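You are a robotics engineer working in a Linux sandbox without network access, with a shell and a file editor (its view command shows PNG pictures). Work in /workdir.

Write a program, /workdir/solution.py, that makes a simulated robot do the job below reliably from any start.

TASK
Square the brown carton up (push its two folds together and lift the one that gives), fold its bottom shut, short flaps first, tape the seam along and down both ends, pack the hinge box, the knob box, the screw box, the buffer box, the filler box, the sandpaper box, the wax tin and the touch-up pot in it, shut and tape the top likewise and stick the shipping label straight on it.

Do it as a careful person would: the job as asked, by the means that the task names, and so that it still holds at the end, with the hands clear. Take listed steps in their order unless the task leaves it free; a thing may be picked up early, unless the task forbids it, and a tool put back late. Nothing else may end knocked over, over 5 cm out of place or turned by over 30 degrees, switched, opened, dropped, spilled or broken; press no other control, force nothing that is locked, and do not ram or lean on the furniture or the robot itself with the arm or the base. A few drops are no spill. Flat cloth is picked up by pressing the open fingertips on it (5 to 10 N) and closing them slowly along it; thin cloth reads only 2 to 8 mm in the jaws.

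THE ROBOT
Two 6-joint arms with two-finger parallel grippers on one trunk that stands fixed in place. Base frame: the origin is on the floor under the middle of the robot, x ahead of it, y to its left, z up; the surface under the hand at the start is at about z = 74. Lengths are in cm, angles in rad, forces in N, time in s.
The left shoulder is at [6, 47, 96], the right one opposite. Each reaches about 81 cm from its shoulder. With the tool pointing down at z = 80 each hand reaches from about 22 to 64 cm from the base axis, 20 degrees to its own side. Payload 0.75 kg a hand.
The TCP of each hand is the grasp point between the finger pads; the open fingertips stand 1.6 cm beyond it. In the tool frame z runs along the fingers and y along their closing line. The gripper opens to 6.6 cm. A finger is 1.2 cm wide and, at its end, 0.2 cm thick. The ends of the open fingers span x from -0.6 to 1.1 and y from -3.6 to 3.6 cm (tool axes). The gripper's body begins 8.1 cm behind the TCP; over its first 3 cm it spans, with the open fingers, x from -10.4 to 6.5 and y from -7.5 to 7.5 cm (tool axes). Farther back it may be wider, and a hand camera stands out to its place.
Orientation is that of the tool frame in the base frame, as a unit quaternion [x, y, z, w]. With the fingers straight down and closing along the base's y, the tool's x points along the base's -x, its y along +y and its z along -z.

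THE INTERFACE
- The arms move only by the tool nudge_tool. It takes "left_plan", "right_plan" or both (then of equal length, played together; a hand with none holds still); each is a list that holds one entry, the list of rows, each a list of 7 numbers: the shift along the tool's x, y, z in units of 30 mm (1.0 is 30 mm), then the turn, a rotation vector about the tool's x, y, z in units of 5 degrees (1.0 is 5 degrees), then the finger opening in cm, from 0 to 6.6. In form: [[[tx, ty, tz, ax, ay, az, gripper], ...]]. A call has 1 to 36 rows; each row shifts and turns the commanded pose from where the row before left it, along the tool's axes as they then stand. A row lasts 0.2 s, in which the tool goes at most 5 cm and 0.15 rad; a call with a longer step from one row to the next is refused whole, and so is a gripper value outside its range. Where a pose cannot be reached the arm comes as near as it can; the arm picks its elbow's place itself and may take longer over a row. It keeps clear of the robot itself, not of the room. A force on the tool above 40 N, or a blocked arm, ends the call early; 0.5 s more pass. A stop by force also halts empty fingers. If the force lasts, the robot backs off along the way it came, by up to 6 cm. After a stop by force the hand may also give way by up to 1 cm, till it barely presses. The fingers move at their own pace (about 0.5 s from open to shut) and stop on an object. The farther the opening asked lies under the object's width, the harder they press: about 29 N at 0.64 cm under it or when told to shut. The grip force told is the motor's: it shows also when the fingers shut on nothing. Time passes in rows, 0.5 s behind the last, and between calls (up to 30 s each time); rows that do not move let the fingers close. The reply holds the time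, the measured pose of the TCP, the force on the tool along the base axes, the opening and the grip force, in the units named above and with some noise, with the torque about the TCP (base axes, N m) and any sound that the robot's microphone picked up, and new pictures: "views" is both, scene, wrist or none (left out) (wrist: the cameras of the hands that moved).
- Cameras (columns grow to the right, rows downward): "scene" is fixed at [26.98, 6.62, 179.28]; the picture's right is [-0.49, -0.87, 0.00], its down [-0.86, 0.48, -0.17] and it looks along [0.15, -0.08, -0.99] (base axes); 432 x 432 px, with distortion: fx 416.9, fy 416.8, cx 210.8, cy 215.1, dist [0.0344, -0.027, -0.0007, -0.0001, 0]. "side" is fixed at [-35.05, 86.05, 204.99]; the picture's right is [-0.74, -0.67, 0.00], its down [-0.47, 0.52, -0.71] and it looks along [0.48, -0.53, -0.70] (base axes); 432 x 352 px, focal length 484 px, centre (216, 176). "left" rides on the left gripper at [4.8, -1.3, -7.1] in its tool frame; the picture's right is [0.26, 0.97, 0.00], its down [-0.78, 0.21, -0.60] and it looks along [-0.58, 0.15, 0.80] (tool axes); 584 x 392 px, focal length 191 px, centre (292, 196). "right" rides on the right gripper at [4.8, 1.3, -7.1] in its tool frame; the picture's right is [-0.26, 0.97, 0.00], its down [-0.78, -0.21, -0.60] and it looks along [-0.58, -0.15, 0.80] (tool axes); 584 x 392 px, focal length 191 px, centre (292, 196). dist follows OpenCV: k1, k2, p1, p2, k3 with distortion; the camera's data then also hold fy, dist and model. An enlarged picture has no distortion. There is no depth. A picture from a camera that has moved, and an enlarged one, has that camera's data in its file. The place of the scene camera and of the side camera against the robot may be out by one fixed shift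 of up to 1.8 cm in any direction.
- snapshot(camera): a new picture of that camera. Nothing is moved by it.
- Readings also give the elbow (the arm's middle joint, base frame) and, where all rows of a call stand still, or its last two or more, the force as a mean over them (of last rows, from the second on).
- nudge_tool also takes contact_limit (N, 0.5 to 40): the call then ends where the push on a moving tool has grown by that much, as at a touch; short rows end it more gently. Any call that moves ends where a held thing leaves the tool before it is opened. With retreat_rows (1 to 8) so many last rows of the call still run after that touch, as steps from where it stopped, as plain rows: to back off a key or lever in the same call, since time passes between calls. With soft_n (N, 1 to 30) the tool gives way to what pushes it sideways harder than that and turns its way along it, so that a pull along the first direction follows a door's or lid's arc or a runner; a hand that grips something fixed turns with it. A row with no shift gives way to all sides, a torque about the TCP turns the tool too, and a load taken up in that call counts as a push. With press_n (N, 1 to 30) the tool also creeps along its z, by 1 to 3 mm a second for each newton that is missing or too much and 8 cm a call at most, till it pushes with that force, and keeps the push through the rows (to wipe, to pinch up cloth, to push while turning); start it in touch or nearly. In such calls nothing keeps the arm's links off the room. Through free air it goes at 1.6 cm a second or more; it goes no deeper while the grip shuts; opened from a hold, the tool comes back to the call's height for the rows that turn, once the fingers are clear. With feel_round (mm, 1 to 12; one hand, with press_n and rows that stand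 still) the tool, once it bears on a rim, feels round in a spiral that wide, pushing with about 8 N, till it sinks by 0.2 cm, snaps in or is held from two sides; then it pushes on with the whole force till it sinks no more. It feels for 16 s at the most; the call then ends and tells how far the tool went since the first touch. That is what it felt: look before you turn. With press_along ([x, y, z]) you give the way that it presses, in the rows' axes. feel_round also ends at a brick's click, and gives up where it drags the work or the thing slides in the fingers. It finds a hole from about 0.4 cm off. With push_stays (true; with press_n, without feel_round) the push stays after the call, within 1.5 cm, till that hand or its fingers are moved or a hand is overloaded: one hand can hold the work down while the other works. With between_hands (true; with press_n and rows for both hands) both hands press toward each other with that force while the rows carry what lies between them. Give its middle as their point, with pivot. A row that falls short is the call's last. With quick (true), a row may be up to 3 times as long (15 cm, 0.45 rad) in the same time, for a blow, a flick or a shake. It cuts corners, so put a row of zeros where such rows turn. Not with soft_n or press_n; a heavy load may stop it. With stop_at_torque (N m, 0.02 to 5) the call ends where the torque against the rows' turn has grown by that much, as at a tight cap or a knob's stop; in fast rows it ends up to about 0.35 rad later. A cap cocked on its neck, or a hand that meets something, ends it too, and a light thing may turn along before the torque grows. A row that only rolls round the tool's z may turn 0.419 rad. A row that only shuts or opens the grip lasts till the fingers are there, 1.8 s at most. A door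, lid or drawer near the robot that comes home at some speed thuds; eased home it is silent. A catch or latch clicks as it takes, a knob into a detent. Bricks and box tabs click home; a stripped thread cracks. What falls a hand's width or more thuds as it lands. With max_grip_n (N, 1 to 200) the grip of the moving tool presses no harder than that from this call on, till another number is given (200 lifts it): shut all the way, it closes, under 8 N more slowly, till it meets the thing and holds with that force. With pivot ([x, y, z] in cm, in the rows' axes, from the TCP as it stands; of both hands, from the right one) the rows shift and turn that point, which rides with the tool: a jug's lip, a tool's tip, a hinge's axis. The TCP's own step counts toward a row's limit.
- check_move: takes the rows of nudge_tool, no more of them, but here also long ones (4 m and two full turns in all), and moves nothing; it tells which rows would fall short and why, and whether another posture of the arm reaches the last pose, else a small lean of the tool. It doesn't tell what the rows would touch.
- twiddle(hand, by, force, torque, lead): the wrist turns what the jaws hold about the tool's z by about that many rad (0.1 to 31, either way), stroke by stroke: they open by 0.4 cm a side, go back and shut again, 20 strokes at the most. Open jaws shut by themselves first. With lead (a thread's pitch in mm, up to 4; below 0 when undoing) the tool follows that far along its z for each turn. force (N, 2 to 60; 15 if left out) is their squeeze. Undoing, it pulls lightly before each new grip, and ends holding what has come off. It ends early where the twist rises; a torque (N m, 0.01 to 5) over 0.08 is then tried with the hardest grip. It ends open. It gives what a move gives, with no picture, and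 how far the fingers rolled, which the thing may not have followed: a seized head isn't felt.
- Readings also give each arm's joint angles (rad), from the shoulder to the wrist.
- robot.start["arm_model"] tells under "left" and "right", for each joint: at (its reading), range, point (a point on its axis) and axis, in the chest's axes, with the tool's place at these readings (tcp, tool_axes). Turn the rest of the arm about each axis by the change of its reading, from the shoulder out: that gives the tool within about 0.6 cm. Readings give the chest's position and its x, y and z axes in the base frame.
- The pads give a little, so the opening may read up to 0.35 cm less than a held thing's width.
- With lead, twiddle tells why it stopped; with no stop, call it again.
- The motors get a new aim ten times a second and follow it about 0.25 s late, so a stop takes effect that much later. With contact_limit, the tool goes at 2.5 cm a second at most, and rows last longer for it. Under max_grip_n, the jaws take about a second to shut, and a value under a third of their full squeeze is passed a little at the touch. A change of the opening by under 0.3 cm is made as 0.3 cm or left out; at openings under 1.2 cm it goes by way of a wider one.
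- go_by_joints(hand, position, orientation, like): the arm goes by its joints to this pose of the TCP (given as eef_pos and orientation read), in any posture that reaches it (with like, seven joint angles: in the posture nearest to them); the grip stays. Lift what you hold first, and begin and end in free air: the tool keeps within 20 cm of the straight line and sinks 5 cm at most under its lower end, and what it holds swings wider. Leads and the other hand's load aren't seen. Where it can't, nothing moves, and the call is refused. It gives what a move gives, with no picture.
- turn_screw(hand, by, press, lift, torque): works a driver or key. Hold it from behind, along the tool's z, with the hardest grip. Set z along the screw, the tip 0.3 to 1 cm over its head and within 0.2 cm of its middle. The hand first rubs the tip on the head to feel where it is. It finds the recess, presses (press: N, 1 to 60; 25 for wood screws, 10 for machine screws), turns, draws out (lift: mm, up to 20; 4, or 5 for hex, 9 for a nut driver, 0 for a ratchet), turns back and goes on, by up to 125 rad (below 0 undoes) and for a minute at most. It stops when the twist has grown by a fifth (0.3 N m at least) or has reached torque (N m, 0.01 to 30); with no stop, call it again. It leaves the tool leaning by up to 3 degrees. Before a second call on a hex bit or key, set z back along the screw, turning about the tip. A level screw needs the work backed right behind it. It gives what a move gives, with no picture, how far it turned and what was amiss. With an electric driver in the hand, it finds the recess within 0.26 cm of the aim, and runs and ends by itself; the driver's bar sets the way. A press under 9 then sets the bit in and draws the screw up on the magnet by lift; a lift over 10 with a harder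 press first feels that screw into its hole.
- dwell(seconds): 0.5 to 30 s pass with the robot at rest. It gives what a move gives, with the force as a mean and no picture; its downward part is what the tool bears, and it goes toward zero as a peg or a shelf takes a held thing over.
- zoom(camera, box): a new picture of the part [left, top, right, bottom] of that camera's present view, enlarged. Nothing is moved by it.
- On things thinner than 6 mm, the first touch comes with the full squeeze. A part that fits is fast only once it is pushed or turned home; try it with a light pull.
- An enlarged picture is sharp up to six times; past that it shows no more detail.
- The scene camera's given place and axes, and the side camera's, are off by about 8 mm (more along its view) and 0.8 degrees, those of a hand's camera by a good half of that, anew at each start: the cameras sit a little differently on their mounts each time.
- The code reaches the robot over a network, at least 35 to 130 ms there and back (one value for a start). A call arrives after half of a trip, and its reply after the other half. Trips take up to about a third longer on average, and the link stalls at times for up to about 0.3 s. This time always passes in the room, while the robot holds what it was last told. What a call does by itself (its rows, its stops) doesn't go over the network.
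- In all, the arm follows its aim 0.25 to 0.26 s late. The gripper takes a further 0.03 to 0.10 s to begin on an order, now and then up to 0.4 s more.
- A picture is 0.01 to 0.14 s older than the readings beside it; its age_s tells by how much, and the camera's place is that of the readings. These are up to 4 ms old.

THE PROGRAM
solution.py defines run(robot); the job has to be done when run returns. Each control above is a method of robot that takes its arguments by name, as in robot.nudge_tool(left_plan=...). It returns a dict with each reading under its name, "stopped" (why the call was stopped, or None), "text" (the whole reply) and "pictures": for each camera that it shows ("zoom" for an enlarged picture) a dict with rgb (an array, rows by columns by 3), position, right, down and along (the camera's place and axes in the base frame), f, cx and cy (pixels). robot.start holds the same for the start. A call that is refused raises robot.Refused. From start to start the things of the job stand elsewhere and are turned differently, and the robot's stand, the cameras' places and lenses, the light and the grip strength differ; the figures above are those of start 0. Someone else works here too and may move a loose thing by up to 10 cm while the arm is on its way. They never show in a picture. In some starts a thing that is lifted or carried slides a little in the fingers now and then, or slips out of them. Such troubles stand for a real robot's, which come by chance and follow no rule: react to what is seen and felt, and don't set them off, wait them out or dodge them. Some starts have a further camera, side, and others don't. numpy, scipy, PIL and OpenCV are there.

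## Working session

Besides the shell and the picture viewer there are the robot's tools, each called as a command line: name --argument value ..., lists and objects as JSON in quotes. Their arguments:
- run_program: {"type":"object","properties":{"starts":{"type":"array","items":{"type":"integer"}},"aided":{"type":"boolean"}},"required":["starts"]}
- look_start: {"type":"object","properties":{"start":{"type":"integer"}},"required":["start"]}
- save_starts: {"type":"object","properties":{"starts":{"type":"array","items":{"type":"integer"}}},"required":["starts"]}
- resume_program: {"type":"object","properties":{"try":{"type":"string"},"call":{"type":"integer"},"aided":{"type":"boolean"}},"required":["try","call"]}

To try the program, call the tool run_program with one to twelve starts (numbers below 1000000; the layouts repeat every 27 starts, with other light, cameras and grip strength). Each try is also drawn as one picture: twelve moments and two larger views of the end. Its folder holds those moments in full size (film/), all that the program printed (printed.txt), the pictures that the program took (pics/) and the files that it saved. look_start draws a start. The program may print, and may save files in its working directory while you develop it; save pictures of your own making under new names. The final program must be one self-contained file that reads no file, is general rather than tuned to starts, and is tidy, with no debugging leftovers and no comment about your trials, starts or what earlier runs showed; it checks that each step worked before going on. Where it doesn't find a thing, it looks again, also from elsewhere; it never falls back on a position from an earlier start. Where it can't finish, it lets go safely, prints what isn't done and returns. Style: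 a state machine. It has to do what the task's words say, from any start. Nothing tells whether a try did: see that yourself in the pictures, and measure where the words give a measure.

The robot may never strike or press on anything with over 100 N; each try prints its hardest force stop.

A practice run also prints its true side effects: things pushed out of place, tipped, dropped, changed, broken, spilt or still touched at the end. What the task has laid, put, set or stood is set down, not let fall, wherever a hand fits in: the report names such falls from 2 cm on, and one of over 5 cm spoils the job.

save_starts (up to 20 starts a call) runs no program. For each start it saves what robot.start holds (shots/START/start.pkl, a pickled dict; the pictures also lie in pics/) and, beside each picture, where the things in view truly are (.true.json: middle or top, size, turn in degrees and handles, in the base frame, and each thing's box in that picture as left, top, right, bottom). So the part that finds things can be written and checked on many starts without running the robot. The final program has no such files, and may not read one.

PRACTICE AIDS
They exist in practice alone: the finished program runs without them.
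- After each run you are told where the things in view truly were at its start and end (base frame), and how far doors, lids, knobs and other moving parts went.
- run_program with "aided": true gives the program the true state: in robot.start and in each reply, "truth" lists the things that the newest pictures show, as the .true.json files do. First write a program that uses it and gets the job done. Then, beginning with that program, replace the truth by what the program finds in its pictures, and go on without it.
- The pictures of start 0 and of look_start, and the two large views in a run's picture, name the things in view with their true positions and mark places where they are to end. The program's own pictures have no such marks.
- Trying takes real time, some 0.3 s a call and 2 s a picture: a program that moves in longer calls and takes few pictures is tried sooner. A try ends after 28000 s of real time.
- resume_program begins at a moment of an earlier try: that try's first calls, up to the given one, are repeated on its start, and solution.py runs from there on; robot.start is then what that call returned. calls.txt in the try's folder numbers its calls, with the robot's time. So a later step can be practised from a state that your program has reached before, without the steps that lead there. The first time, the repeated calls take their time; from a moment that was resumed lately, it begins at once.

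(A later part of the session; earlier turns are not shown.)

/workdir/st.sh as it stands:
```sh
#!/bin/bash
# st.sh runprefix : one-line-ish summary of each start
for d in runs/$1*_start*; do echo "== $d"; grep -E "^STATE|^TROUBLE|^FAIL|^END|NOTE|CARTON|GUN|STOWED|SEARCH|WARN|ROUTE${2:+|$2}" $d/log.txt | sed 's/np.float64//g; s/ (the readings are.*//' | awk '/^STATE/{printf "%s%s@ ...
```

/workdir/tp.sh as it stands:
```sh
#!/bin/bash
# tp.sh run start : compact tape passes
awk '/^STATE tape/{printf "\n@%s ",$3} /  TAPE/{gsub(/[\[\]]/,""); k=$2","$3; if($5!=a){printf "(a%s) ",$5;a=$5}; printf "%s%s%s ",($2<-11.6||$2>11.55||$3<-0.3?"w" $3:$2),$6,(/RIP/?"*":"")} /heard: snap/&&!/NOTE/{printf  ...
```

```bash
cd /workdir && for s in 44 29; do echo == $s; ./tp.sh 088 $s; done; ./st.sh 088 'TROUBLE|END' 170
```

```text
== 44
TROUBLE TROUBLE 
@179 w-4.1_ w-4.1:1 w-4.1:6 w-4.1:11 w-4.1:16 w-4.1^ (a1.2) w-4.1_ w-4.1:1 w-4.1:6 w-4.1:11 w-4.1:16 w-4.1^ (a-1.2) w-4.1_ w-4.1:1 w-4.1:6 w-4.1:11 w-4.1:16 w-4.1^ (a0.0) w-2.6_ w-2.6:1 w-2.6:6 w-2.6:11 w-2.6:16* w-3.1:19 w-2.1:19 w-1.1:19* w-0.5:19 w-0.5_* w-0.8_ w-0.8:1 w-0.8:6 w-0.8:11 w-0.8:16* -11.4_ -11.4:1* -10.4:8 -9.4:8 -8.4:8 -7.4:8 -7.4_ -8.9_ -8.9:1* -8.4:8 -7.4:8 -6.4:8* -5.4:8 -4.4:8* -3.4:8* -2.4:8 -1.4:8* -0.4:8 0.6:8 1.6:8* 2.6:8 3.6:8* 4.6:8 5.6:8* 6.6:8 7.6:8* 8.6:8 9.6:8* 10.6:8 11.5:8 11.5_* 11.2_ 11.2:1 11.2:6 11.2:11 11.2:16 11.2^* (a1.2) 11.2_ 11.2:1 11.2:6 11.2:11 11.2:16 11.2^* (a-1.2) 11.2_ 11.2:1 11.2:6 11.2:11 11.2:16 11.2^ (a0.0) 11.5_ 11.5:1 11.5:6 11.5:11 11.5:16 11.5^ (a2.2) 11.5_ 11.5:1 11.5:6 11.5:11 11.5:16 11.5^ (a-2.2) 11.5_ 11.5:1 11.5:6 11.5:11 11.5:16 11.5^ (a0.0) w-0.7_ w-0.7:1 w-0.7:6 w-0.7:11 SNAP w-0.7:16 w-0.7^ (a1.2) w-0.7_ w-0.7:1 w-0.7:6 w-0.7:11 w-0.7:16 w-0.7^ (a-1.2) w-0.7_ w-0.7:1 w-0.7:6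 w-0.7:11 w-0.7:16 w-0.7^ (a0.0) w-2.2_ w-2.2:1 w-2.2:6 w-2.2:11 w-2.2:16 w-2.2^ (a2.2) w-1.4_ w-1.4:1 w-1.4:6 w-1.4:11 w-1.4:16 w-1.4^ (a-2.2) w-1.4_ w-1.4:1 w-1.4:6 w-1.4:11 w-1.4:16 w-1.4^ (a0.0) w-4.:7 
@359 w-4.1_ w-4.1:1 w-4.1:6 w-4.1:11* w-3.1:14 w-2.1:14* w-1.1:14 w-0.5:14* -11.4_ -11.4:1* -10.4:8 -9.4:8 -8.4:8 -7.4:8* -6.4:8 -5.4:8 -4.4:8* -3.4:8* -2.4:8 -1.4:8* -0.4:8 0.6:8* 1.6:8 2.6:8* 3.6:8 4.6:8* 5.6:8 6.6:8* 7.6:8 8.6:8* 9.6:8 10.6:8* 11.5:8 11.5_ 11.2_ 11.2:1 11.2:6 11.2:11 11.2:16 11.2^ (a1.2) 11.2_ 11.2:1 11.2:6 11.2:11 11.2:16 11.2^ (a-1.2) 11.2_ 11.2:1 11.2:6 11.2:11 11.2:16 11.2^ (a0.0) 11.5_ 11.5:1 11.5:6 11.5:11 11.5:16 11.5^ (a2.2) 11.5_ 11.5:1 11.5:6 11.5:11 11.5:16 11.5^ (a-2.2) 11.5_ 11.5:1 11.5:6 11.5:11 11.5:16 11.5^ (a0.0) w-0.7_ w-0.7:1 w-0.7:6 w-0.7:11 w-0.7:16 w-0.7^ (a1.2) w-0.7_ w-0.7:1 w-0.7:6 w-0.7:11 w-0.7:16 w-0.7^ (a-1.2) w-0.7_ w-0.7:1 w-0.7:6 w-0.7:11 w-0.7:16 w-0.7^ (a0.0) w-2.2_ w-2.2:1 w-2.2:6 w-2.2:11 w-2.2:16 w-2.2^ (a2.2) w-1.4_ w-1.4:1 w-1.4:6 w-1.4:11 w-1.4:16* w-1.7:19 SNAP w-2.7:19 w-3.7:19 w-4.5:19 w-4.5_ w-3.2_ w-3.2:1 w-3.2:6 w-3.2:11 w-3.2:16 w-3.2^ (a3.4) w-3.2_ w-3.2:1 w-3.2:6 w-3.2:11 w-3.2:16 w-3.2^ (a1.0) w-3.2_ w-3.2:1 w-3.2:6 w-3.2:11 w-3.2:16 w-3.2^ (a2.2) w-4.5_ w-4.5:1 w-4.5:6 w-4.5:11 w-4.5:16 w-4.5^ (a4.4) w-3.9_ w-3.9:1 w-3.9:6 w-3.9:11 w-3.9:16 w-3.9^ (a0.0) w-3.9_ w-3.9:1 w-3.9:6 w-3.9:11 w-3.9:16 w-3.9^ (a2.2) w-4.:7 
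@544 (a0.0) w-4.1_ w-4.1:1 w-4.1:6 w-4.1:11* w-3.1:14 w-2.1:14* w-1.1:14 w-0.5:14 w-0.5_ w-0.8_ w-0.8:1 w-0.8:6 w-0.8:11* -11.4_* -10.4:8 -9.4:8* -8.4:8* -7.4:8 -6.4:8* -5.4:8 -4.4:8* -3.4:8 -2.4:8* -1.4:8 -0.4:8* 0.6:8 1.6:8* 2.6:8 3.6:8* 4.6:8 5.6:8* 6.6:8 7.6:8 8.6:8* 9.6:8 10.6:8* w-0.7_ w-0.7:1 w-0.7:6 w-0.7:11 w-0.7:16* w-1.7:19 w-2.7:19 w-3.7:19 w-4.5:19 w-4.5_ w-3.2_ w-3.2:1 w-3.2:6 w-3.2:11 w-3.2:16 w-3.2^ (a1.2) w-3.2_ w-3.2:1 w-3.2:6 w-3.2:11 w-3.2:16 w-3.2^ (a-1.2) w-3.2_ w-3.2:1 w-3.2:6 w-3.2:11 w-3.2:16 w-3.2^ (a0.0) w-4.5_ w-4.5:1 w-4.5:6 w-4.5:11 w-4.5:16 w-4.5^ (a2.2) w-3.9_ w-3.9:1 w-3.9:6 w-3.9:11 w-3.9:16 w-3.9^ (a-2.2) w-3.9_ w-3.9:1 w-3.9:6 w-3.9:11 SNAP w-3.9:16 w-3.9^ (a0.0) w-4.:7 
@672 w-4.1_ w-4.1:1 w-4.1:6 w-4.1:11 w-4.1:16 w-4.1^ (a1.2) w-4.1_ w-4.1:1 w-4.1:6 w-4.1:11 w-4.1:16 w-4.1^ (a-1.2) w-4.1_ w-4.1:1 w-4.1:6 w-4.1:11 w-4.1:16 w-4.1^ (a0.0) w-2.6_ w-2.6:1 w-2.6:6 w-2.6:11 w-2.6:16* w-3.1:19 w-2.1:19* w-1.1:19 w-0.5:19 w-0.5_ w-0.8_ w-0.8:1 w-0.8:6 w-0.8:11 w-0.8:16 w-0.8^ (a1.2) w-0.8_ w-0.8:1 w-0.8:6 w-0.8:11 w-0.8:16 w-0.8^ (a-1.2) w-0.8_ w-0.8:1 w-0.8:6 w-0.8:11 w-0.8:16 w-0.8^ (a0.0) w-0.5_ w-0.5:1 w-0.5:6 w-0.5:11 w-0.5:16 w-0.5^ (a2.2) w-0.5_ w-0.5:1 w-0.5:6 w-0.5:11 w-0.5:16 w-0.5^ (a-2.2) w-0.5_ w-0.5:1 w-0.5:6 w-0.5:11 w-0.5:16 w-0.5^ (a0.0) -11.4_ -11.4:1* -10.4:8 -9.4:8 -8.4:8 -7.4:8 -7.4_ -8.9_ -8.9:1 -8.9:6 -8.9:11 -8.9:16 -8.9^ (a1.2) -8.9_ -8.9:1* -8.4:8 -7.4:8 -6.4:8 -5.4:8* -4.4:8 -3.4:8* -2.4:8 -1.4:8 -0.4:8* 0.6:8* 1.6:8 2.6:8 3.6:8* 4.6:8* 5.6:8 6.6:8 7.6:8* 8.6:8 9.6:8* 10.6:8 11.5:8 11.5_ 11.2_ 11.2:1 11.2:6 11.2:11 11.2:16 11.2^ (a2.4) 11.2_ 11.2:1 11.2:6 11.2:11 11.2:16 11.2^ (a0.0) 11.2_ 11.2:1 11.2:6 11.2:11 11.2:16 11.2^ (a1.2) 11.5_ 11.5:1 11.5:6 11.5:11 11.5:16 11.5^ (a3.4) 11.5_ 11.5:1 11.5:6 SNAP 11.5:11 11.5:16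 11.5^ (a-1.0) 11.5_ 11.5:1 11.5:6 11.5:11 11.5:16 11.5^ (a1.2) w-0.7_ w-0.7:1 w-0.7:6 w-0.7:11* w-1.7:14 w-2.7:14 w-3.7:14 w-4.5:14 w-4.5_ w-3.2_ w-3.2:1 w-3.2:6 w-3.2:11 w-3.2:16 w-3.2^ (a2.4) w-3.2_ w-3.2:1 w-3.2:6 w-3.2:11 w-3.2:16 w-3.2^ (a0.0) w-3.2_ w-3.2:1 w-3.2:6 w-3.2:11 w-3.2:16 w-3.2^ (a1.2) w-4.5_ w-4.5:1 w-4.5:6 w-4.5:11 w-4.5:16 w-4.5^ (a3.4) w-3.9_ w-3.9:1 w-3.9:6 w-3.9:11 w-3.9:16 w-3.9^ (a-1.0) w-3.9_ w-3.9:1 w-3.9:6 w-3.9:11 w-3.9:16 w-3.9^ (a1.2) w-4.:7 SNAP 
@897 (a0.0) w-4.1_ w-4.1:1 w-4.1:6 w-4.1:11* w-3.1:14 w-2.1:14* w-1.1:14 w-0.5:14 w-0.5_ w-0.8_ w-0.8:1 w-0.8:6 w-0.8:11* -11.4_* -10.4:8 -9.4:8* -8.4:8 -7.4:8* -6.4:8 -5.4:8* -4.4:8 -3.4:8* -2.4:8 -1.4:8* -0.4:8 0.6:8* 1.6:8 2.6:8* 3.6:8 4.6:8* 5.6:8 6.6:8* 7.6:8 8.6:8* 9.6:8 10.6:8* w-0.7_ w-0.7:1 w-0.7:6 w-0.7:11 w-0.7:16* w-1.7:19* w-2.7:19 w-3.7:19 w-4.5:19 w-4.5_ w-4.2_ w-4.2:1 w-4.2:6 w-4.2:11 w-4.2:16 w-4.2^ (a1.2) w-4.2_ w-4.2:1 w-4.2:6 w-4.2:11 w-4.2:16 w-4.2^ (a-1.2) w-4.2_ w-4.2:1 w-4.2:6 w-4.2:11 w-4.2:16 w-4.2^ (a0.0) w-4.5_ w-4.5:1 w-4.5:6 w-4.5:11 w-4.5:16 w-4.5^ (a2.2) w-4.5_ w-4.5:1 w-4.5:6 w-4.5:11 w-4.5:16 w-4.5^ (a-2.2) w-4.5_ w-4.5:1 w-4.5:6 w-4.5:11 w-4.5:16 w-4.5^ (a0.0) w-4.:7 SNAP 
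@1028 w-4.1_ w-4.1:1 w-4.1:6 w-4.1:11 w-4.1:16* w-3.1:19 w-2.1:19* w-1.1:19 w-0.5:19 w-0.5_ w-0.8_ w-0.8:1 w-0.8:6 w-0.8:11 w-0.8:16 w-0.8^ (a1.2) w-0.8_ w-0.8:1 w-0.8:6 w-0.8:11 w-0.8:16 w-0.8^ (a-1.2) w-0.8_ w-0.8:1 w-0.8:6 w-0.8:11 w-0.8:16 w-0.8^ (a0.0) w-0.5_ w-0.5:1 w-0.5:6 w-0.5:11 w-0.5:16 w-0.5^ (a2.2) w-0.5_ w-0.5:1 w-0.5:6 w-0.5:11 w-0.5:16 w-0.5^ (a-2.2) w-0.5_ w-0.5:1 w-0.5:6 w-0.5:11 w-0.5:16 w-0.5^ (a0.0) -11.4_* -10.4:8 -9.4:8 -8.4:8* -7.4:8 -6.4:8* -5.4:8 -4.4:8* -3.4:8 -2.4:8* -1.4:8 -0.4:8* 0.6:8 1.6:8* 2.6:8 3.6:8* 4.6:8 5.6:8* 6.6:8 7.6:8* 8.6:8 9.6:8 10.6:8* 11.5:8 11.5_ 11.2_ 11.2:1 11.2:6 11.2:11 11.2:16 11.2^ (a1.2) 11.2_ 11.2:1 11.2:6 11.2:11 11.2:16 11.2^ (a-1.2) 11.2_ 11.2:1 11.2:6 11.2:11 11.2:16 11.2^ (a0.0) 11.5_ 11.5:1 11.5:6 11.5:11 11.5:16 11.5^ (a2.2) 11.5_ 11.5:1 11.5:6 11.5:11 11.5:16 11.5^ (a-2.2) 11.5_ 11.5:1 11.5:6 11.5:11 11.5:16 11.5^ (a0.0) w-0.7_ w-0.7:1 w-0.7:6 w-0.7:11 w-0.7:16 w-0.7^ (a1.2) w-0.7_ w-0.7:1 w-0.7:6 w-0.7:11 w-0.7:16 w-0.7^ (a-1.2) w-0.7_ w-0.7:1 w-0.7:6 w-0.7:11 SNAP w-0.7:16 w-0.7^ (a0.0) w-2.2_ w-2.2:1 w-2.2:6 w-2.2:11 w-2.2:16 w-2.2^ (a2.2) w-1.4_ w-1.4:1 w-1.4:6 w-1.4:11 w-1.4:16 w-1.4^ (a-2.2) w-1.4_ w-1.4:1 w-1.4:6 w-1.4:11 w-1.4:16 w-1.4^ (a0.0) w-4.:7 
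== 29
TROUBLE TROUBLE 
@188 w-4.1_ w-4.1:1 w-4.1:6* w-3.1:9 w-2.1:9* w-1.1:9* -11.4_ -11.4:1 -11.4:6 -11.4:11 -11.4:16* w-0.5:19 w-0.5:19* w-0.5:19 w-0.5:19* w-0.5:19 w-0.5:19* w-0.5:19 w-0.5:19* w-0.5:19 w-0.5:19* w-0.5:19 w-0.5:19* w-0.5:19 w-0.5:19* w-0.5:19 w-0.5:19* w-0.5:19 w-0.5:19* w-0.5:19 w-0.5:19* w-0.5:19 w-0.5:19* w-0.7_ w-0.7:1 w-0.7:6 w-0.7:11* w-1.7:14 w-2.7:14 w-3.7:14* w-4.5:14 w-4.5_ w-4.2_ w-4.2:1 w-4.2:6 w-4.2:11 w-4.2:16 w-4.2^ (a1.2) w-4.2_ w-4.2:1 w-4.2:6 w-4.2:11 w-4.2:16 w-4.2^ (a-1.2) w-4.2_ w-4.2:1 w-4.2:6 w-4.2:11 w-4.2:16 w-4.2^ (a0.0) w-4.5_ w-4.5:1 w-4.5:6 w-4.5:11 w-4.5:16 w-4.5^ (a2.2) w-4.5_ w-4.5:1 w-4.5:6 w-4.5:11 w-4.5:16 w-4.5^ (a-2.2) w-4.5_ w-4.5:1 w-4.5:6 w-4.5:11 w-4.5:16 w-4.5^ (a0.0) w-4.:7 SNAP 
@313 w-4.1_ w-4.1:1 w-4.1:6* w-3.1:9 w-2.1:9* w-1.1:9* -11.4_ -11.4:1 -11.4:6 -11.4:11* -10.4:14* -9.4:14 -8.4:14* -7.4:14 -6.4:14* -5.4:14 -4.4:14 -3.4:14* -2.4:14 -1.4:14* -0.4:14 0.6:14 1.6:14 2.6:14* 3.6:14 4.6:14* 5.6:14 6.6:14* 7.6:14 8.6:14 9.6:14 10.6:14 10.6_ 9.1_ 9.1:1 9.1:6* 9.6:9 10.6:9 11.5:9 11.5_ 11.1_ 11.1:1 11.1:6 11.1:11 11.1:16* w-0.7_ w-0.7:1 w-0.7:6 w-0.7:11* w-1.7:14 w-2.7:14 w-3.7:14* w-4.5:14 w-4.5_ w-4.2_ w-4.2:1 w-4.2:6 w-4.2:11 w-4.2:16 w-4.2^ (a1.2) w-4.2_ w-4.2:1 w-4.2:6 w-4.2:11 w-4.2:16 w-4.2^ (a-1.2) w-4.2_ w-4.2:1 w-4.2:6 w-4.2:11 w-4.2:16 w-4.2^ (a0.0) w-4.5_ w-4.5:1 w-4.5:6 w-4.5:11 w-4.5:16 w-4.5^ (a2.2) w-4.5_ w-4.5:1 w-4.5:6 w-4.5:11 w-4.5:16 w-4.5^ (a-2.2) w-4.5_ w-4.5:1 w-4.5:6 w-4.5:11 w-4.5:16 w-4.5^ (a0.0) w-4.:7 SNAP 
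@641 w-4.1_ w-4.1:1 w-4.1:6* SNAP w-3.1:9* w-2.1:9* -11.4_ -11.4:1* -10.4:8* -9.4:8 -8.4:8 -7.4:8* -6.4:8 -5.4:8* -4.4:8 -3.4:8* -2.4:8 -1.4:8* -0.4:8 0.6:8* 1.6:8 2.6:8* 3.6:8 4.6:8* 5.6:8 6.6:8* 7.6:8 8.6:8* 9.6:8 10.6:8 11.5:8 11.5_ 11.1_ 11.1:1 11.1:6* w-0.7_ w-0.7:1 w-0.7:6* w-1.7:9 w-2.7:9 w-3.7:9* SNAP w-4.5:9* w-4.:7 SNAP 
== runs/088_start29
survey@0 clear@8
  NOTE 28 put_down:1877 stopped in row 5 (left hand): the force on the tool passed its limit at 40 N
TROUBLE clear 28 stopped in row 5 (left hand): the force on the tool passed its limit at 40 N
recover@29
TROUBLE recover 35 the hinge box slipped out [2324, 2317]
recover@36
  SEARCH hinge box False [37.15 13.54] -> [37.15 13.54] [-21.2 -16.2] -75
  SEARCH hinge box False [37.15 13.54] -> [37.15 13.54] [-21.2 -16.2] -75
  SEARCH hinge box False [37.15 13.54] -> [37.15 13.54] [-21.2 -16.2] -75
  SEARCH hinge box False [37.15 13.54] -> [37.15 13.54] [-21.2 -16.2] -75
  SEARCH hinge box False [37.15 13.54] -> [37.15 13.54] [-21.2 -16.2] -75
  SEARCH hinge box False [37.15 13.54] -> [37.15 13.54] [-21.2 -16.2] -75
  SEARCH hinge box False [37.15 13.54] -> [37.15 13.54] [-21.2 -16.2] -75
  SEARCH hinge box False [37.15 13.54] -> [37.15 13.54] [-21.2 -16.2] -75
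  SEARCH hinge box False [37.15 13.54] -> [37.15 13.54] [-21.2 -16.2] -75
  SEARCH hinge box True [37.15 13.54] -> [58.38 29.38] [0.1 -0.3] -1
clear@76 clear@91 open_up@91 assess@113
  CARTON assess lying 4 m0.62 [37.6 -15.7 1.9] err [0.8 -1. -0.2] yaw -1 tilt 0 wall [79.7]/81 flaps [-0.0, 0.0, 0.9, 0.2] / [0. 0. 0. 0.] 0.3s
  CARTON assess lying 8 m0.75 [37.2 -15.9 3.3] err [0.3 -0.5 -0.2] yaw 0 tilt 0 wall [79.7]/79 flaps [-0.0, 0.0, None, 0.2] / [0. 0. 0. 0.] 3.5s
stand@129
  ROUTE left room 0.3 at 8/9 robot's stand 0.0s
  CARTON stand bottom up 4 m0.86 [35.3 -7.2 47.6] err [-0.2 -0.1 -0. ] yaw -0 tilt 90 wall [81.2]/82 flaps [-0.0, -1.0, 0.5, -1.0] / [-4. 1. 1. -1.] 0.1s
fold_short@147
  CARTON fold_short bottom up 4 m0.89 [34.8 -9. 53. ] err [0.1 -0.3 -0. ] yaw 0 tilt 90 wall [87.6]/88 flaps [112.5, 112.2, -1.3, -1.4] / [109. 110. -2. -3.] 0.3s
fold_long@165
  CARTON fold_long bottom up 4 m0.83 [35.3 -8.4 54.1] err [0.2 -0.4 -0. ] yaw 0 tilt 90 wall [87.6]/88 flaps [109.0, 108.9, 50.6, 53.4] / [88. 88. 52. 54.] 0.1s
fetch_gun@179 tape@188
  GUN m0.86 2 [0.13 -0.07 0.17] 1.5 roller err [-0.15 -0.46 -0.09] nominal err [-0.82 -0.4 -0.21]
return_gun@289 check_seam@296
  CARTON check_seam bottom up 4 m0.90 [35.7 -8.4 52.2] err [0. -0.1 -0. ] yaw -1 tilt 90 wall [87.6]/88 flaps [108.6, 107.8, 90.5, 90.7] / [90. 90. 88. 88.] 0.1s
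fetch_gun@304 tape@313
  GUN m0.86 2 [0.38 -0.11 0.54] 3.4 roller err [-0.41 -0.46 -0.03] nominal err [-2.06 -0.38 -0.4 ]
return_gun@423 check_seam@430
  CARTON check_seam bottom up 4 m0.90 [35.7 -8.6 52.6] err [0. -0.3 -0. ] yaw -0 tilt 90 wall [87.6]/90 flaps [108.2, 106.3, 90.3, 90.7] / [90. 90. 88. 88.] 0.1s
turn_over@438
  CARTON turn_over upright 4 m0.88 [33. -1.1 3.9] err [-0.4 -0.5 -0. ] yaw 1 tilt 90 wall [87.7]/90 flaps [0.5, 0.2, 0.5, 1.1] / [2. -1. 2. -3.] 0.1s
pack@466
  STOWED filler box [4.1 -7.2 0.6] true (array([4. , -7.1, 2.6]), (2.0), 9)
pack@481
  STOWED sandpaper box [3.76 7.49 0.6 ] true (array([3.5, 7.7, 2.3]), (-1.0), 4)
pack@495
  STOWED buffer box [-3.22 7.98 0.6 ] true (array([-3.4, 8.2, 2. ]), (0.0), 2)
pack@506
  SEARCH wax tin True [61.61 -5.94] -> [61.44 -5.81] [-0.1 -0.3] 0
  STOWED wax tin [-3.5 -8.6 0.6] true (array([-3. , -8.3, 2.4]), (-46.0), 5)
pack@525
  STOWED hinge box [4.29 0.22 0.6 ] true (array([4.3, 0.4, 2.2]), (1.0), 0)
pack@541
  STOWED knob box [-3.36 2.47 0.6 ] true (array([-3.5, 2.7, 2.7]), (-2.0), 7)
pack@556
  STOWED touch-up pot [-3.51 -2.42 0.6 ] true (array([-3.4, -2.3, 2.9]), (-77.0), 3)
pack@569 pack@575
  STOWED screw box [4.06 0.29 4.2 ] true (array([4. , 0.7, 5.4]), (1.0), 0)
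pack@591
  CARTON pack upright 4 m0.75 [33.1 -1.1 3.9] err [-0.3 -0.5 -0. ] yaw 1 tilt 90 wall [87.7]/90 flaps [0.8, 0.1, 0.5, 1.5] / [2. 0. 2. -2.] 0.1s
fold_short@599
  CARTON fold_short upright 4 m0.81 [36.3 -8.5 55.2] err [0.2 -0.5 -0. ] yaw 0 tilt 90 wall [87.8]/90 flaps [85.0, 85.8, 0.2, 0.2] / [89. 83. 0. -1.] 0.3s
fold_long@617
  CARTON fold_long upright 4 m0.89 [36.6 -8.1 54.1] err [0.1 -0.4 -0. ] yaw 0 tilt 90 wall [89.2]/90 flaps [88.0, 88.0, 53.1, 53.0] / [88. 88. 54. 54.] 0.1s
fetch_gun@631 tape@641
  GUN m0.89 2 [0.23 0.38 0.59] 3.4 roller err [-0.22 -0.15 0.01] nominal err [-1.93 -0.54 -0.15]
  NOTE 658 lay:1715 heard: snap, rip
  NOTE 699 lay:1715 heard: snap, rip
return_gun@703 check_seam@710
  CARTON check_seam upright 4 m0.94 [36.6 -8.2 53.4] err [-0.1 -0.3 -0. ] yaw -1 tilt 90 wall [89.3]/90 flaps [None, 90.0, 90.1, 90.3] / [90. 90. 84. 86.] 0.1s
take_label@718 lay_label@730 press_label@740 finish@757
END done 760 t 1386 []
== runs/088_start31
survey@0 clear@8
  SEARCH knob box True [33.25 3.83] -> [33.5 8.38] [-0.2 -0.8] -0
  SEARCH knob box True [33.5 8.42] -> [33.5 13.75] [-0.4 0.2] -0
clear@42 open_up@42 assess@65
  CARTON assess lying 4 m0.72 [41.7 -12.3 8.2] err [-0. -0.1 -2.4] yaw 0 tilt 11 wall [33.8]/26 flaps [1.1, 0.0, 0.6, 0.0] / [0. 0. 0. 0.] 0.2s
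square@73 assess@86
  CARTON assess lying 4 m0.78 [43. -19.5 8.2] err [0.3 -0.6 -1.6] yaw -1 tilt 7 wall [32.5]/36 flaps [0.9, 0.0, 0.9, 0.0] / [0. 0. 0. 0.] 0.2s
square@94 assess@105
  CARTON assess lying 4 m0.93 [43.1 -22.4 9.7] err [0.1 -0.2 -0.2] yaw -0 tilt 0 wall [30.8]/34 flaps [0.9, 0.0, None, 0.0] / [0. 0. 0. 0.] 0.2s
square@113 assess@125
  CARTON assess lying 4 m0.95 [44. -26.7 9.7] err [0.1 -0. -0.2] yaw -0 tilt 0 wall [25.3]/29 flaps [0.9, 0.0, 0.8, 0.0] / [0. 0. 0. 0.] 0.2s
square@133 assess@144
  CARTON assess lying 4 m0.94 [44.4 -28.5 10.4] err [0.1 0.1 -0.2] yaw 0 tilt 0 wall [19.1]/23 flaps [0.8, 0.0, 0.8, 0.0] / [0. 0. 0. 0.] 0.2s
square@152 assess@164
  CARTON assess lying 3 m0.92 [45.9 -34.3 11.9] err [-0. 0.3 -0.2] yaw -0 tilt 0 wall [19.8]/24 flaps [0.7, 0.0, 0.7, 0.0] / [0. 0. 0. 0.] 0.2s
square@170 assess@180
  CARTON assess lying 3 m0.92 [46.4 -35.4 11.9] err [0.1 0.2 -0.2] yaw -0 tilt 0 wall [20.6]/24 flaps [0.7, 0.0, 0.7, 0.0] / [0. 0. 0. 0.] 0.2s
give_up@186
END done 190 t 430 ['squaring the carton', 'shutting the bottom', 'taping the bottom', 'turning the carton over', 'packing', 'shutting the top', 'taping the top', 'labell
== runs/088_start33
survey@0 clear@8 clear@37 open_up@37 assess@60
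  CARTON assess lying 4 m0.79 [44.2 -7.1 13.1] err [0.1 0.4 -2. ] yaw 0 tilt 9 wall [29.3]/25 flaps [0.8, 0.0, 1.2, 0.0] / [0. 0. 0. 0.] 0.2s
square@68 assess@79
  CARTON assess lying 4 m0.92 [45.7 -13.7 13.1] err [-0. 0.6 -0.2] yaw 1 tilt 0 wall [25.6]/27 flaps [0.7, 0.0, 0.9, 0.0] / [0. 0. 0. 0.] 0.2s
square@87 assess@97
  CARTON assess lying 4 m0.91 [47.3 -21. 12.8] err [-0. 0.8 -0.2] yaw 1 tilt 0 wall [14.5]/17 flaps [0.7, 0.0, 0.8, 0.0] / [0. 0. 0. 0.] 0.2s
clear@105 clear@110 open_up@110 assess@130
  CARTON assess lying 4 m0.93 [42.6 -8.2 22.5] err [-0.1 0.1 -0.2] yaw 1 tilt 0 wall [34.2]/37 flaps [0.2, 0.1, 1.0, 0.1] / [0. 0. 0. 0.] 0.3s
square@138 assess@148
  CARTON assess lying 4 m0.94 [44.1 -12.7 21.7] err [-0.1 0.6 -0.2] yaw 1 tilt 0 wall [22.9]/25 flaps [0.2, 0.1, None, 0.1] / [0. 0. 0. 0.] 0.2s
square@156 assess@166
  CARTON assess lying 4 m0.95 [45.2 -15.3 22.1] err [-0.1 0.4 -0.2] yaw 1 tilt 0 wall [14.2]/17 flaps [0.2, 0.1, 0.7, 0.1] / [0. 0. 0. 0.] 0.2s
clear@174 clear@179 open_up@179 assess@200
  CARTON assess lying 4 m0.44 [46.5 8.2 47.9] err [3.6 -6.5 -13.6] yaw 2 tilt 90 wall [58.5]/72 flaps [-1.8, 0.1, None, -18.9] / [0. 0. 0. 0.] 0.3s
  CARTON assess lying 8 m0.49 [39.9 11.6 138.2] err [0.9 -6.6 -13.6] yaw -88 tilt 90 wall [58.5]/90 flaps [None, None, None, -5.6] / [0. 0. 0. 0.] 4.8s
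TROUBLE assess 216 the carton does not look as it should [1963, 1658]
recover@217 assess@220
  CARTON assess lying 4 m0.28 [45.1 9.9 24.7] err [1.8 -7.8 -13.6] yaw 3 tilt 90 wall [52.8]/78 flaps [None, -1.1, None, -5.0] / [0. 0. 0. 0.] 0.3s
  CARTON assess lying 8 m0.28 [44.8 9.9 22.7] err [1.9 -8.2 -13.6] yaw 1 tilt 90 wall [52.8]/80 flaps [None, None, None, -5.0] / [0. 0. 0. 0.] 4.5s
TROUBLE assess 236 the carton does not look as it should [1963, 1658]
recover@237 assess@240
  CARTON assess lying 4 m0.29 [44.5 12. 12.7] err [-0.6 -7.2 -13.6] yaw 5 tilt 90 wall [52.9]/79 flaps [-1.3, -1.1, None, -5.1] / [0. 0. 0. 0.] 0.3s
  CARTON assess lying 8 m0.26 [45.1 9.9 8.3] err [0. -7.9 -13.6] yaw 0 tilt 90 wall [52.9]/75 flaps [-1.3, None, None, -5.1] / [0. 0. 0. 0.] 4.4s
TROUBLE assess 256 the carton does not look as it should [1963, 1658]
recover@257 assess@260
  CARTON assess lying 4 m0.22 [41. 13.6 36.7] err [-6.3 -4.8 -13.6] yaw 29 tilt 90 wall [52.9]/74 flaps [-1.3, -1.1, None, -5.1] / [0. 0. 0. 0.] 0.4s
  CARTON assess lying 8 m0.24 [45.1 10.2 7.2] err [0.2 -8.4 -13.6] yaw -1 tilt 90 wall [52.9]/77 flaps [-1.3, None, None, -5.1] / [0. 0. 0. 0.] 4.2s
TROUBLE assess 276 the carton does not look as it should [1963, 1658]
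give_up@277
END done 281 t 611 ['squaring the carton', 'shutting the bottom', 'taping the bottom', 'turning the carton over', 'packing', 'shutting the top', 'taping the top', 'labell
== runs/088_start34
survey@0 clear@8 clear@13 open_up@13 assess@34
  CARTON assess lying 4 m0.77 [43.9 -5.9 5.5] err [0.1 -0.5 -2.1] yaw -1 tilt 9 wall [36.8]/32 flaps [1.2, 0.1, 0.4, 0.0] / [0. 0. 0. 0.] 0.2s
square@42
  NOTE 48 square:1932 stopped in row 5 (left hand): the force on the tool passed its limit at 40 N
TROUBLE square 48 stopped in row 5 (left hand): the force on the tool passed its limit at 40 N
recover@49 assess@54
  CARTON assess lying 4 m0.74 [40.9 -2.8 -7.3] err [1.2 0.8 -2.2] yaw -5 tilt 10 wall [28.1]/29 flaps [1.0, 0.1, 0.7, 0.0] / [0. 0. 0. 0.] 0.2s
square@62 assess@75
  CARTON assess lying 4 m0.81 [39.7 -8.1 -6.5] err [0.5 -0.3 -1.6] yaw -3 tilt 7 wall [24.5]/23 flaps [1.0, 0.1, None, 0.0] / [0. 0. 0. 0.] 0.2s
square@83 assess@95
  CARTON assess lying 4 m0.97 [38.4 -12.7 -6.9] err [-0.1 -0.1 -0.2] yaw -1 tilt 0 wall [18.6]/21 flaps [0.9, 0.2, None, 0.0] / [0. 0. 0. 0.] 0.2s
clear@103
TROUBLE clear 111 the fingers missed the hinge box [1792, 1810]
recover@112 clear@118
  SEARCH hinge box True [41.52 25.09] -> [49.19 19.44] [0.5 -0.6] -1
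TROUBLE clear 127 the fingers missed the hinge box [1792, 1810]
recover@128 clear@134
TROUBLE clear 142 the fingers missed the hinge box [1792, 1810]
give_up@143
END done 147 t 305 ['squaring the carton', 'shutting the bottom', 'taping the bottom', 'turning the carton over', 'packing', 'shutting the top', 'taping the top', 'labell
== runs/088_start38
survey@0 clear@8 clear@26 open_up@26 assess@47
  CARTON assess lying 4 m0.86 [37.4 8.6 -5.8] err [0.2 0.5 -0.2] yaw -1 tilt 0 wall [38.0]/38 flaps [0.0, 0.0, None, 0.1] / [0. 0. 0. 0.] 0.3s
square@55
  NOTE 61 bend:1939 stopped in row 2 (left hand): the force on the tool passed its limit at 40 N
TROUBLE square 61 stopped in row 2 (left hand): the force on the tool passed its limit at 40 N
recover@62 assess@67
  CARTON assess lying 4 m0.92 [36.9 6.3 -5.1] err [-0.5 0. -0.2] yaw -0 tilt 0 wall [24.6]/27 flaps [0.0, 0.0, 0.1, 0.1] / [0. 0. 0. 0.] 0.2s
square@75
  WARN bend:1943 right slack -17 at 7/14 q=[60. 67. 11. 8. 83. 65.]
  WARN bend:1946 right slack -17 at 0/22 q=[62. 71. 11. 5. 86. 67.]
assess@88
  CARTON assess lying 4 m0.93 [36.5 4.2 -5.5] err [-0.8 0.1 -0.2] yaw 1 tilt 0 wall [17.5]/20 flaps [0.0, 0.0, None, 0.1] / [0. 0. 0. 0.] 0.2s
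clear@96
  SEARCH knob box True [32.96 36.19] -> [32.5 39. ] [-0.6 0.2] 0
  SEARCH touch-up pot True [47.98 23.25] -> [49.44 35.5 ] [-0.6 0.4] 0
TROUBLE clear 107 the wax tin is out of reach [1792, 1810]
recover@108 clear@113
TROUBLE clear 139 the wax tin is out of reach [1792, 1810]
recover@140 clear@146
TROUBLE clear 146 the wax tin is out of reach [1792, 1810]
give_up@147
END done 149 t 310 ['squaring the carton', 'shutting the bottom', 'taping the bottom', 'turning the carton over', 'packing', 'shutting the top', 'taping the top', 'labell
== runs/088_start43
survey@0 clear@8 clear@40 open_up@40 assess@61
  CARTON assess lying 4 m0.74 [43.3 -5.5 -3.4] err [0.5 -0.8 -1.9] yaw -1 tilt 8 wall [35.8]/36 flaps [1.0, -0.3, 1.4, 0.0] / [0. 0. 0. 0.] 0.2s
square@69 assess@80
  CARTON assess lying 4 m0.76 [43.9 -13.5 -2.3] err [0.8 -0.3 -1.5] yaw -0 tilt 6 wall [30.3]/33 flaps [1.0, -0.5, 1.1, 0.0] / [0. 0. 0. 0.] 0.2s
square@88 assess@99
  CARTON assess lying 4 m0.76 [43.6 -14.5 -2.3] err [0.5 -0.1 -1.4] yaw -0 tilt 6 wall [25.5]/29 flaps [1.0, -0.5, 1.1, 0.0] / [0. 0. 0. 0.] 0.2s
square@107 assess@118
  CARTON assess lying 4 m0.74 [44. -15.9 -1.2] err [0.4 -0.2 -1.4] yaw 1 tilt 6 wall [22.7]/23 flaps [1.0, -0.5, 1.0, 0.0] / [0. 0. 0. 0.] 0.3s
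square@126 assess@139
  CARTON assess lying 4 m0.93 [45.4 -22.6 2.2] err [0.2 -0.2 -0.2] yaw 0 tilt 0 wall [28.5]/31 flaps [0.9, -0.4, 0.8, 0.0] / [0. 0. 0. 0.] 0.2s
square@147 assess@159
  CARTON assess lying 4 m0.93 [46.2 -25. 4.4] err [0.2 0.1 -0.2] yaw 0 tilt 0 wall [25.2]/28 flaps [0.9, -0.5, 1.1, 0.0] / [0. 0. 0. 0.] 0.2s
square@167 assess@179
  CARTON assess lying 4 m0.93 [46.3 -25.6 5.6] err [0.2 0. -0.2] yaw -0 tilt 0 wall [26.7]/29 flaps [0.9, -0.5, 1.1, 0.0] / [0. 0. 0. 0.] 0.2s
give_up@187
END done 191 t 418 ['squaring the carton', 'shutting the bottom', 'taping the bottom', 'turning the carton over', 'packing', 'shutting the top', 'taping the top', 'labell
== runs/088_start44
survey@0 clear@8 clear@54 open_up@54
  NOTE 62 open_up:1900 stopped in row 6 (right hand): the force on the tool passed its limit at 42 N
TROUBLE open_up 62 stopped in row 6 (right hand): the force on the tool passed its limit at 42 N
recover@63 clear@71 open_up@71
  NOTE 79 open_up:1900 stopped in row 6 (right hand): the force on the tool passed its limit at 43 N
TROUBLE open_up 79 stopped in row 6 (right hand): the force on the tool passed its limit at 43 N
recover@80 clear@88 open_up@88 assess@111
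  CARTON assess lying 4 m0.75 [32.2 -7.9 1. ] err [0.6 -0.4 -0.2] yaw 1 tilt 0 wall [91.7]/93 flaps [-0.0, 0.0, None, 0.2] / [0. 0. 0. 0.] 0.2s
stand@119
  ROUTE left room 0.6 at 8/9 robot's stand 0.0s
  CARTON stand bottom up 4 m0.82 [35. -8.1 45.4] err [0.6 0.1 -0. ] yaw -1 tilt 90 wall [84.7]/88 flaps [-0.0, 0.0, -4.9, -0.5] / [-5. 1. -6. 1.] 0.2s
fold_short@136
  CARTON fold_short bottom up 4 m0.86 [35.8 -9.6 54.5] err [0.5 -0.4 -0. ] yaw -0 tilt 90 wall [87.6]/89 flaps [112.5, 112.2, -4.9, -0.5] / [108. 110. -3. -6.] 0.3s
fold_long@154
  CARTON fold_long bottom up 4 m0.78 [36.4 -9. 54.5] err [0.7 -0.1 -0. ] yaw 0 tilt 90 wall [87.8]/88 flaps [104.5, 104.5, 53.4, 53.3] / [88. 88. 54. 54.] 0.1s
fetch_gun@168 tape@179
  GUN m0.86 2 [0.3 0.53 0. ] 0.0 roller err [0.25 -0.05 0.11] nominal err [0.25 -0.6 -0.14]
return_gun@336 check_seam@343
  CARTON check_seam bottom up 4 m0.84 [36.9 -9. 56.4] err [0.6 0.1 -0. ] yaw -1 tilt 90 wall [87.7]/90 flaps [104.5, 104.4, 89.8, 90.6] / [90. 90. 86. 85.] 0.2s
fetch_gun@351 tape@359
  GUN m0.87 2 [0.2 0.38 0.1 ] 0.0 roller err [0.02 -0.24 0.18] nominal err [-0.08 -0.63 0.02]
return_gun@520
  ROUTE left room 0.6 at 0/11 other arm 0.0s
check_seam@527
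  CARTON check_seam bottom up 4 m0.84 [36.9 -9.2 54.9] err [0.6 0.1 -0. ] yaw -1 tilt 90 wall [87.7]/91 flaps [None, 104.2, 89.6, 90.6] / [90. 90. 89. 85.] 0.2s
fetch_gun@535 tape@544
  GUN m0.87 2 [0.1 0.26 0.1 ] 0.0 roller err [0.17 -0.25 0.11] nominal err [0.07 -0.52 0.04]
return_gun@647 check_seam@654
  CARTON check_seam bottom up 4 m0.86 [37.4 -9.9 54.9] err [0.6 0.1 -0. ] yaw -1 tilt 90 wall [87.7]/90 flaps [None, 104.1, 89.6, 90.6] / [90. 90. 88. 86.] 0.1s
fetch_gun@662 tape@672
  GUN m0.88 2 [0.15 0.19 -0.14] 1.7 roller err [0.19 -0.25 0.17] nominal err [0.9 -0.45 -0.01]
return_gun@874 check_seam@881
  CARTON check_seam bottom up 4 m0.84 [37.9 -10.1 54.9] err [0.5 0.1 -0. ] yaw -1 tilt 90 wall [87.7]/90 flaps [None, 103.9, 89.4, 90.6] / [90. 90. 85. 84.] 0.1s
fetch_gun@889 tape@897
  GUN m0.88 2 [0.24 0.34 0.14] 0.6 roller err [-0.04 -0.1 0.14] nominal err [0.01 -0.45 -0.08]
return_gun@1003 check_seam@1010
  CARTON check_seam bottom up 4 m0.88 [38.2 -10.6 54.9] err [0.7 0.2 -0. ] yaw -0 tilt 90 wall [87.7]/90 flaps [None, 103.9, 89.4, 90.6] / [90. 90. 90. 88.] 0.1s
fetch_gun@1018 tape@1028
  GUN m0.89 2 [0.28 0.15 -0.06] 0.9 roller err [0.08 -0.33 0.21] nominal err [0.45 -0.51 -0.08]
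return_gun@1192 check_seam@1199
  CARTON check_seam bottom up 4 m0.88 [38.6 -11.1 53.8] err [0.6 0.1 -0. ] yaw -1 tilt 90 wall [87.7]/89 flaps [None, 103.7, 89.4, 90.6] / [90. 90. 88. 86.] 0.1s
give_up@1207
END done 1211 t 1819 ['taping the bottom', 'turning the carton over', 'packing', 'shutting the top', 'taping the top', 'labelling']
== runs/088_start47
survey@0
  SEARCH wax tin True [63.31 23.81] -> [63.19 23.88] [0.2 0.3] 0
clear@8
  SEARCH flat carton True [41.93 -1.43] -> [44.85 -2.22] [0.1 -0. ] -0
clear@38 clear@42 open_up@57 assess@88
  CARTON assess lying 4 m0.70 [25.6 -1.3 -78.4] err [10.5 -10.4 -5.8] yaw 88 tilt 22 wall [26.5]/49 flaps [1.2, -0.2, 1.7, 0.0] / [0. 0. 0. 0.] 0.2s
square@96
  ROUTE right room -1.0 at 20/29 other arm 1.1s
  NOTE 97 meet_folds:1885 stopped in row 24 (right hand): the force on the tool passed its limit at 46 N
TROUBLE square 97 stopped in row 24 (right hand): the force on the tool passed its limit at 46 N
recover@98
  ROUTE left room -1.0 at 0/22 other arm 0.2s
assess@101
  CARTON assess lying 4 m0.48 [28.8 2.2 -82.6] err [10.8 -8.1 -5.8] yaw 83 tilt 22 wall [26.5]/61 flaps [1.1, -0.2, 1.6, 0.0] / [0. 0. 0. 0.] 0.2s
  CARTON assess lying 8 m0.50 [29.3 -2.3 -169.4] err [0.6 -1.3 -5.8] yaw -3 tilt 22 wall [26.5]/137 flaps [1.1, -0.2, None, 0.0] / [0. 0. 0. 0.] 3.1s
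TROUBLE assess 117 the carton does not look as it should [1963, 1658]
recover@118 assess@121
  CARTON assess lying 4 m0.49 [28.8 2.3 -82.9] err [10.7 -8.1 -5.8] yaw 83 tilt 21 wall [26.5]/61 flaps [1.1, -0.2, None, 0.0] / [0. 0. 0. 0.] 0.2s
  CARTON assess lying 8 m0.50 [29.7 -2.8 -169.4] err [0.9 -1.5 -5.8] yaw -3 tilt 21 wall [26.5]/138 flaps [1.1, -0.2, None, 0.0] / [0. 0. 0. 0.] 3.5s
TROUBLE assess 137 the carton does not look as it should [1963, 1658]
recover@138 assess@141
  CARTON assess lying 4 m0.48 [28.8 2.4 -83.7] err [10.9 -8. -5.8] yaw 82 tilt 21 wall [26.6]/60 flaps [1.1, -0.2, None, 0.0] / [0. 0. 0. 0.] 0.2s
  CARTON assess lying 8 m0.51 [30.1 -2.6 -167.9] err [0.9 -1.3 -5.8] yaw -2 tilt 21 wall [26.6]/138 flaps [1.1, -0.2, None, 0.0] / [0. 0. 0. 0.] 3.1s
TROUBLE assess 157 the carton does not look as it should [1963, 1658]
give_up@158
END done 162 t 312 ['squaring the carton', 'shutting the bottom', 'taping the bottom', 'turning the carton over', 'packing', 'shutting the top', 'taping the top', 'labell
```

```bash
cd /workdir && grep -nE "^(WIDE|LONG|HIGH|GUN|ROLL|HINGE|FOLD|[A-Z_, ]+ = )" src/b_shapes.py | cut -c1-220; grep -n -A14 "^class Gun" src/*.py | cut -c1-200; ls runs/088_start44 | head -20; awk '/^STATE tape 897/{f=1} f' runs/088_start44/log.txt | grep -A22 "TAPE \[10.6" | grep -v "^  " | cut -c1-110 | head -12;  awk '/^STATE tape 188/{f=1} f' runs/088_start29/log.txt | grep -B9 -A8 -m1 "TAPE \[11.[0-9]* -0.7" | cut -c1-110
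```

```text
5:LONG, WIDE, HIGH, FLAP = 12.15, 8.65, 5.05, 8.5
6:LABEL_LONG, LABEL_WIDE, FEEDER_HIGH = 5.7, 3.8, 7.5
46:FINGER = lofted((TIP, -0.4, 0.9, 0, 0.15), (-4, -2.4, 2.6, 0.45, 2.4), (-5.5, -2.9, 2.9, 0.55, 2.6), (-7.5, -2, 2, 0.7, 2.6))
47:BODY = {"rail": lofted((-7.5, -2, 2, -7.6, 7.6), (-10.3, -2.4, 2.4, -7.6, 7.6)),
85:LYING, BOTTOM_UP, UPRIGHT = "lying", "bottom up", "upright"
140:ROLLER = vec(14.1, -5.15, 0)
141:ROLL, ROLL_RADIUS = vec(3.85, 0.7, 0), 5.3
142:GUN_HIGH = 2.9
143:GUN = np.vstack([drum(ROLL, ROLL_RADIUS, -2.9, 2.5), drum(ROLL, ROLL_RADIUS, -1, 1), drum(ROLLER, 1.2, -2.6, 2.6),
src/c_vision.py:365:class Gun(Thing):
src/c_vision.py-366-    def __init__(self):
src/c_vision.py-367-        shapes = [drum(ROLL, ROLL_RADIUS, 0.3, 5.4), corners((-15, -3, 1.2), (-1.9, -0.5, 4.6))]
src/c_vision.py-368-        super().__init__("tape gun", look_of([RED, ORANGE], maybe=[CARD]), shapes, ROLL + EZ * 5, 10,
src/c_vision.py-369-                         range(-180, 180, 30), (1.2, 1.2, 10))
src/c_vision.py-370-        self.band = np.vstack([drum(ROLLER, 1.2, 0.5, 5.3), [(8.7, 2.9, 0.5), (8.7, 2.9, 5.3)]])
src/c_vision.py-371-
src/c_vision.py-372-    def blocks(self):
src/c_vision.py-373-        return super().blocks() + [Block.around(self.name, self.pose, corners((7, -6.4, 0), (15.4, -1, 5.8)))]
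src/c_vision.py-374-
src/c_vision.py-375-
src/c_vision.py-376-class Label(Thing):
src/c_vision.py-377-    """The label on its feeder; x runs from its free end into the feeder."""
src/c_vision.py-378-
src/c_vision.py-379-    def __init__(self):
calls.txt
clutter.pkl
film
film.png
log.txt
pics
printed.txt
solution.py
state.pkl
views.pkl
950 1443 tape:2103 r [15.4 7.6 103.2] e[0.1 -0.2 -2.2] F[3 -11 -6] g2.2
951 1444 seek:1698 r [15.6 7.2 103.6] e[-0.3 -0.1 -1.8] F[-2 12 -4] g2.2
952 1445 seek:1698 r [16.9 7.3 104.6] e[-0.2 -0.1 -1.2] F[0 3 -8] g2.2
953 1446 seek:1698 r [17.6 6.7 104.2] e[-0.3 -0.2 -1.6] F[-2 12 -5] g2.2
954 1447 seek:1698 r [18.2 6.5 104.3] e[-0.8 -0. -1.5] F[-4 13 -4] g2.2
955 1448 seek:1698 r [18.8 6. 104.4] e[-1. 0. -1.4] F[-6 13 -4] g2.2 heard: rip
956 1449 lay:1715 r [19.2 5.6 103.4] e[-1.1 0. -1.4] F[-5 13 -4] g2.3 heard: rip
957 1450 lay:1715 r [19.3 5.6 101.9] e[-1. 0. -2.] F[-5 5 -1] g2.3
958 1451 lay:1715 r [19.4 5.7 100.8] e[-0.9 0.1 -2.1] F[-4 4 -2] g2.3
959 1452 lay:1715 r [19.5 5.6 100.1] e[-0.9 0. -1.9] F[-4 5 0] g2.3
960 1453 lay:1718 r [16.7 8. 100.2] e[0.1 -0.2 -1.9] F[3 -11 -4] g2.3
961 1454 seek:1698 r [16.7 7.9 100.5] e[0.1 -0.3 -1.9] F[0 4 -7] g2.3
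  TAPE [10.6 -0.5] aside 0.0 d1.9 trim [-0.17 -0.04 1.11] RIP 15 true 
237 444 tape:2103 r [12.3 9.2 105.5] e[-0.7 -0.1 0. ] F[3 -12 -6] g2.2
238 445 seek:1698 r [13.1 8.9 105.2] e[-0.6 0.1 -0.3] F[-3 10 -5] g2.2
  TAPE [14.2 -0.7] aside 0.0 d-0.6 trim [-0.17 -0.04 0.74] - true 
239 446 seek:1698 r [13.8 8.3 105. ] e[-0.5 0. -0.1] F[-4 14 -4] g2.2
  TAPE [13.39 -0.7 ] aside 0.0 d0.1 trim [-0.14 -0.04 0.54] - true 
240 447 seek:1698 r [14.3 7.8 104.7] e[-0.9 0.1 -0.2] F[-4 14 -3] g2.2
  TAPE [12.34 -0.7 ] aside 0.0 d0.6 trim [-0.15 -0.04 0.58] - true 
241 448 seek:1698 r [14.7 7.3 105. ] e[-1.4 0.2 0. ] F[-6 15 -4] g2.2 heard: rip
  TAPE [11.29 -0.7 ] aside 0.0 d1.1 trim [-0.14 -0.04 0.62] RIP 16 true 
242 449 lay:1715 r [15. 7.1 103.9] e[-1.5 0.3 -0. ] F[-7 14 -3] g2.2
  TAPE [10.66 -1.7 ] aside 0.0 d1.4 trim [-0.16 -0.04 0.73] - true 
243 450 lay:1715 r [15.2 7. 103.1] e[-1.4 0.3 -0. ] F[-5 4 -1] g2.2
  TAPE [10.66 -2.7 ] aside 0.0 d1.4 trim [-0.13 -0.04 0.74] - true 
244 451 lay:1715 r [15.2 7. 102.2] e[-1.4 0.3 0.1] F[-4 4 -1] g2.2 heard: rip
  TAPE [10.66 -3.7 ] aside 0.0 d1.4 trim [-0.18 -0.04 0.68] RIP 17 true 
245 452 lay:1715 r [15.2 7. 101.3] e[-1.3 0.3 0.1] F[-5 4 -1] g2.2
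  TAPE [10.66 -4.5 ] aside 0.0 d1.4 trim [-0.24 -0.04 0.65] - true 
```

```bash
cd /workdir && grep -n -A26 "def bend" src_c9/e_job.py | cut -c1-170; grep -n -A14 "def lead(self, angle" src_c9/d_plan.py | cut -c1-170; ls runs | tail -40 | tr '\n' ' '; ls runs/087_start29
```

```text
184:    def lead(self, angle, out=0.0, reached=0):
185-        gap, tilt, pitch = self.lead_style
186-        ridge = vec(self.x, HINGE_B - 17 * cosd(angle), 0.3 + 17 * sind(angle))
187-        if self.start:
188-            tilt = np.interp(angle, (40, 90, 150), (30 + tilt, 30, 10))
189-            inner = gap / cosd(tilt) if angle + tilt < 90 else gap * (cosd(tilt) + sind(tilt) * cosd(angle) / sind(angle))
190-            R = ry(-pitch) @ rx(tilt) @ DOWN
191-            tip = ridge + vec(0, inner, np.interp(angle, (45, 80, 110, 140), (0, -1, -1, -0.3))) - R[:, 1] * gap / 2
192-        else:
193-            R = ry(-pitch) @ rx(np.interp(angle, (0, 9, 105), (tilt, 20, -14))) @ DOWN
194-            press = np.interp(angle, (15, 30, 48), (self.squeeze * 2 / 3, 0.7, 0))
195-            tip = ridge + rx(-0.35 * angle) @ vec(0, -out or press, -np.interp(angle, (0, 6, 45), (0.9, 0.7, 2)))
196-        return self.frame(max(angle, reached)) @ tip_at(tip, R)
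197-
198-    def angles(self, last, step):
072_start8 073_start29 073_start34 073_start36 073_start37 074_start29 074_start35 074_start47 075_start29 076_start29 077_start29 077_start35 077_start47 078_start29 078_start31 078_start44 078_start47 079_start31 080_start31 081_start31 082_start31 083_start31 084_start0 085_start0 086_start29 086_start31 086_start44 086_start47 087_start29 087_start31 087_start38 087_start47 088_start29 088_start31 088_start33 088_start34 088_start38 088_start43 088_start44 088_start47 calls.txt
clutter.pkl
film
film.png
log.txt
pics
printed.txt
solution.py
state.pkl
views.pkl
```

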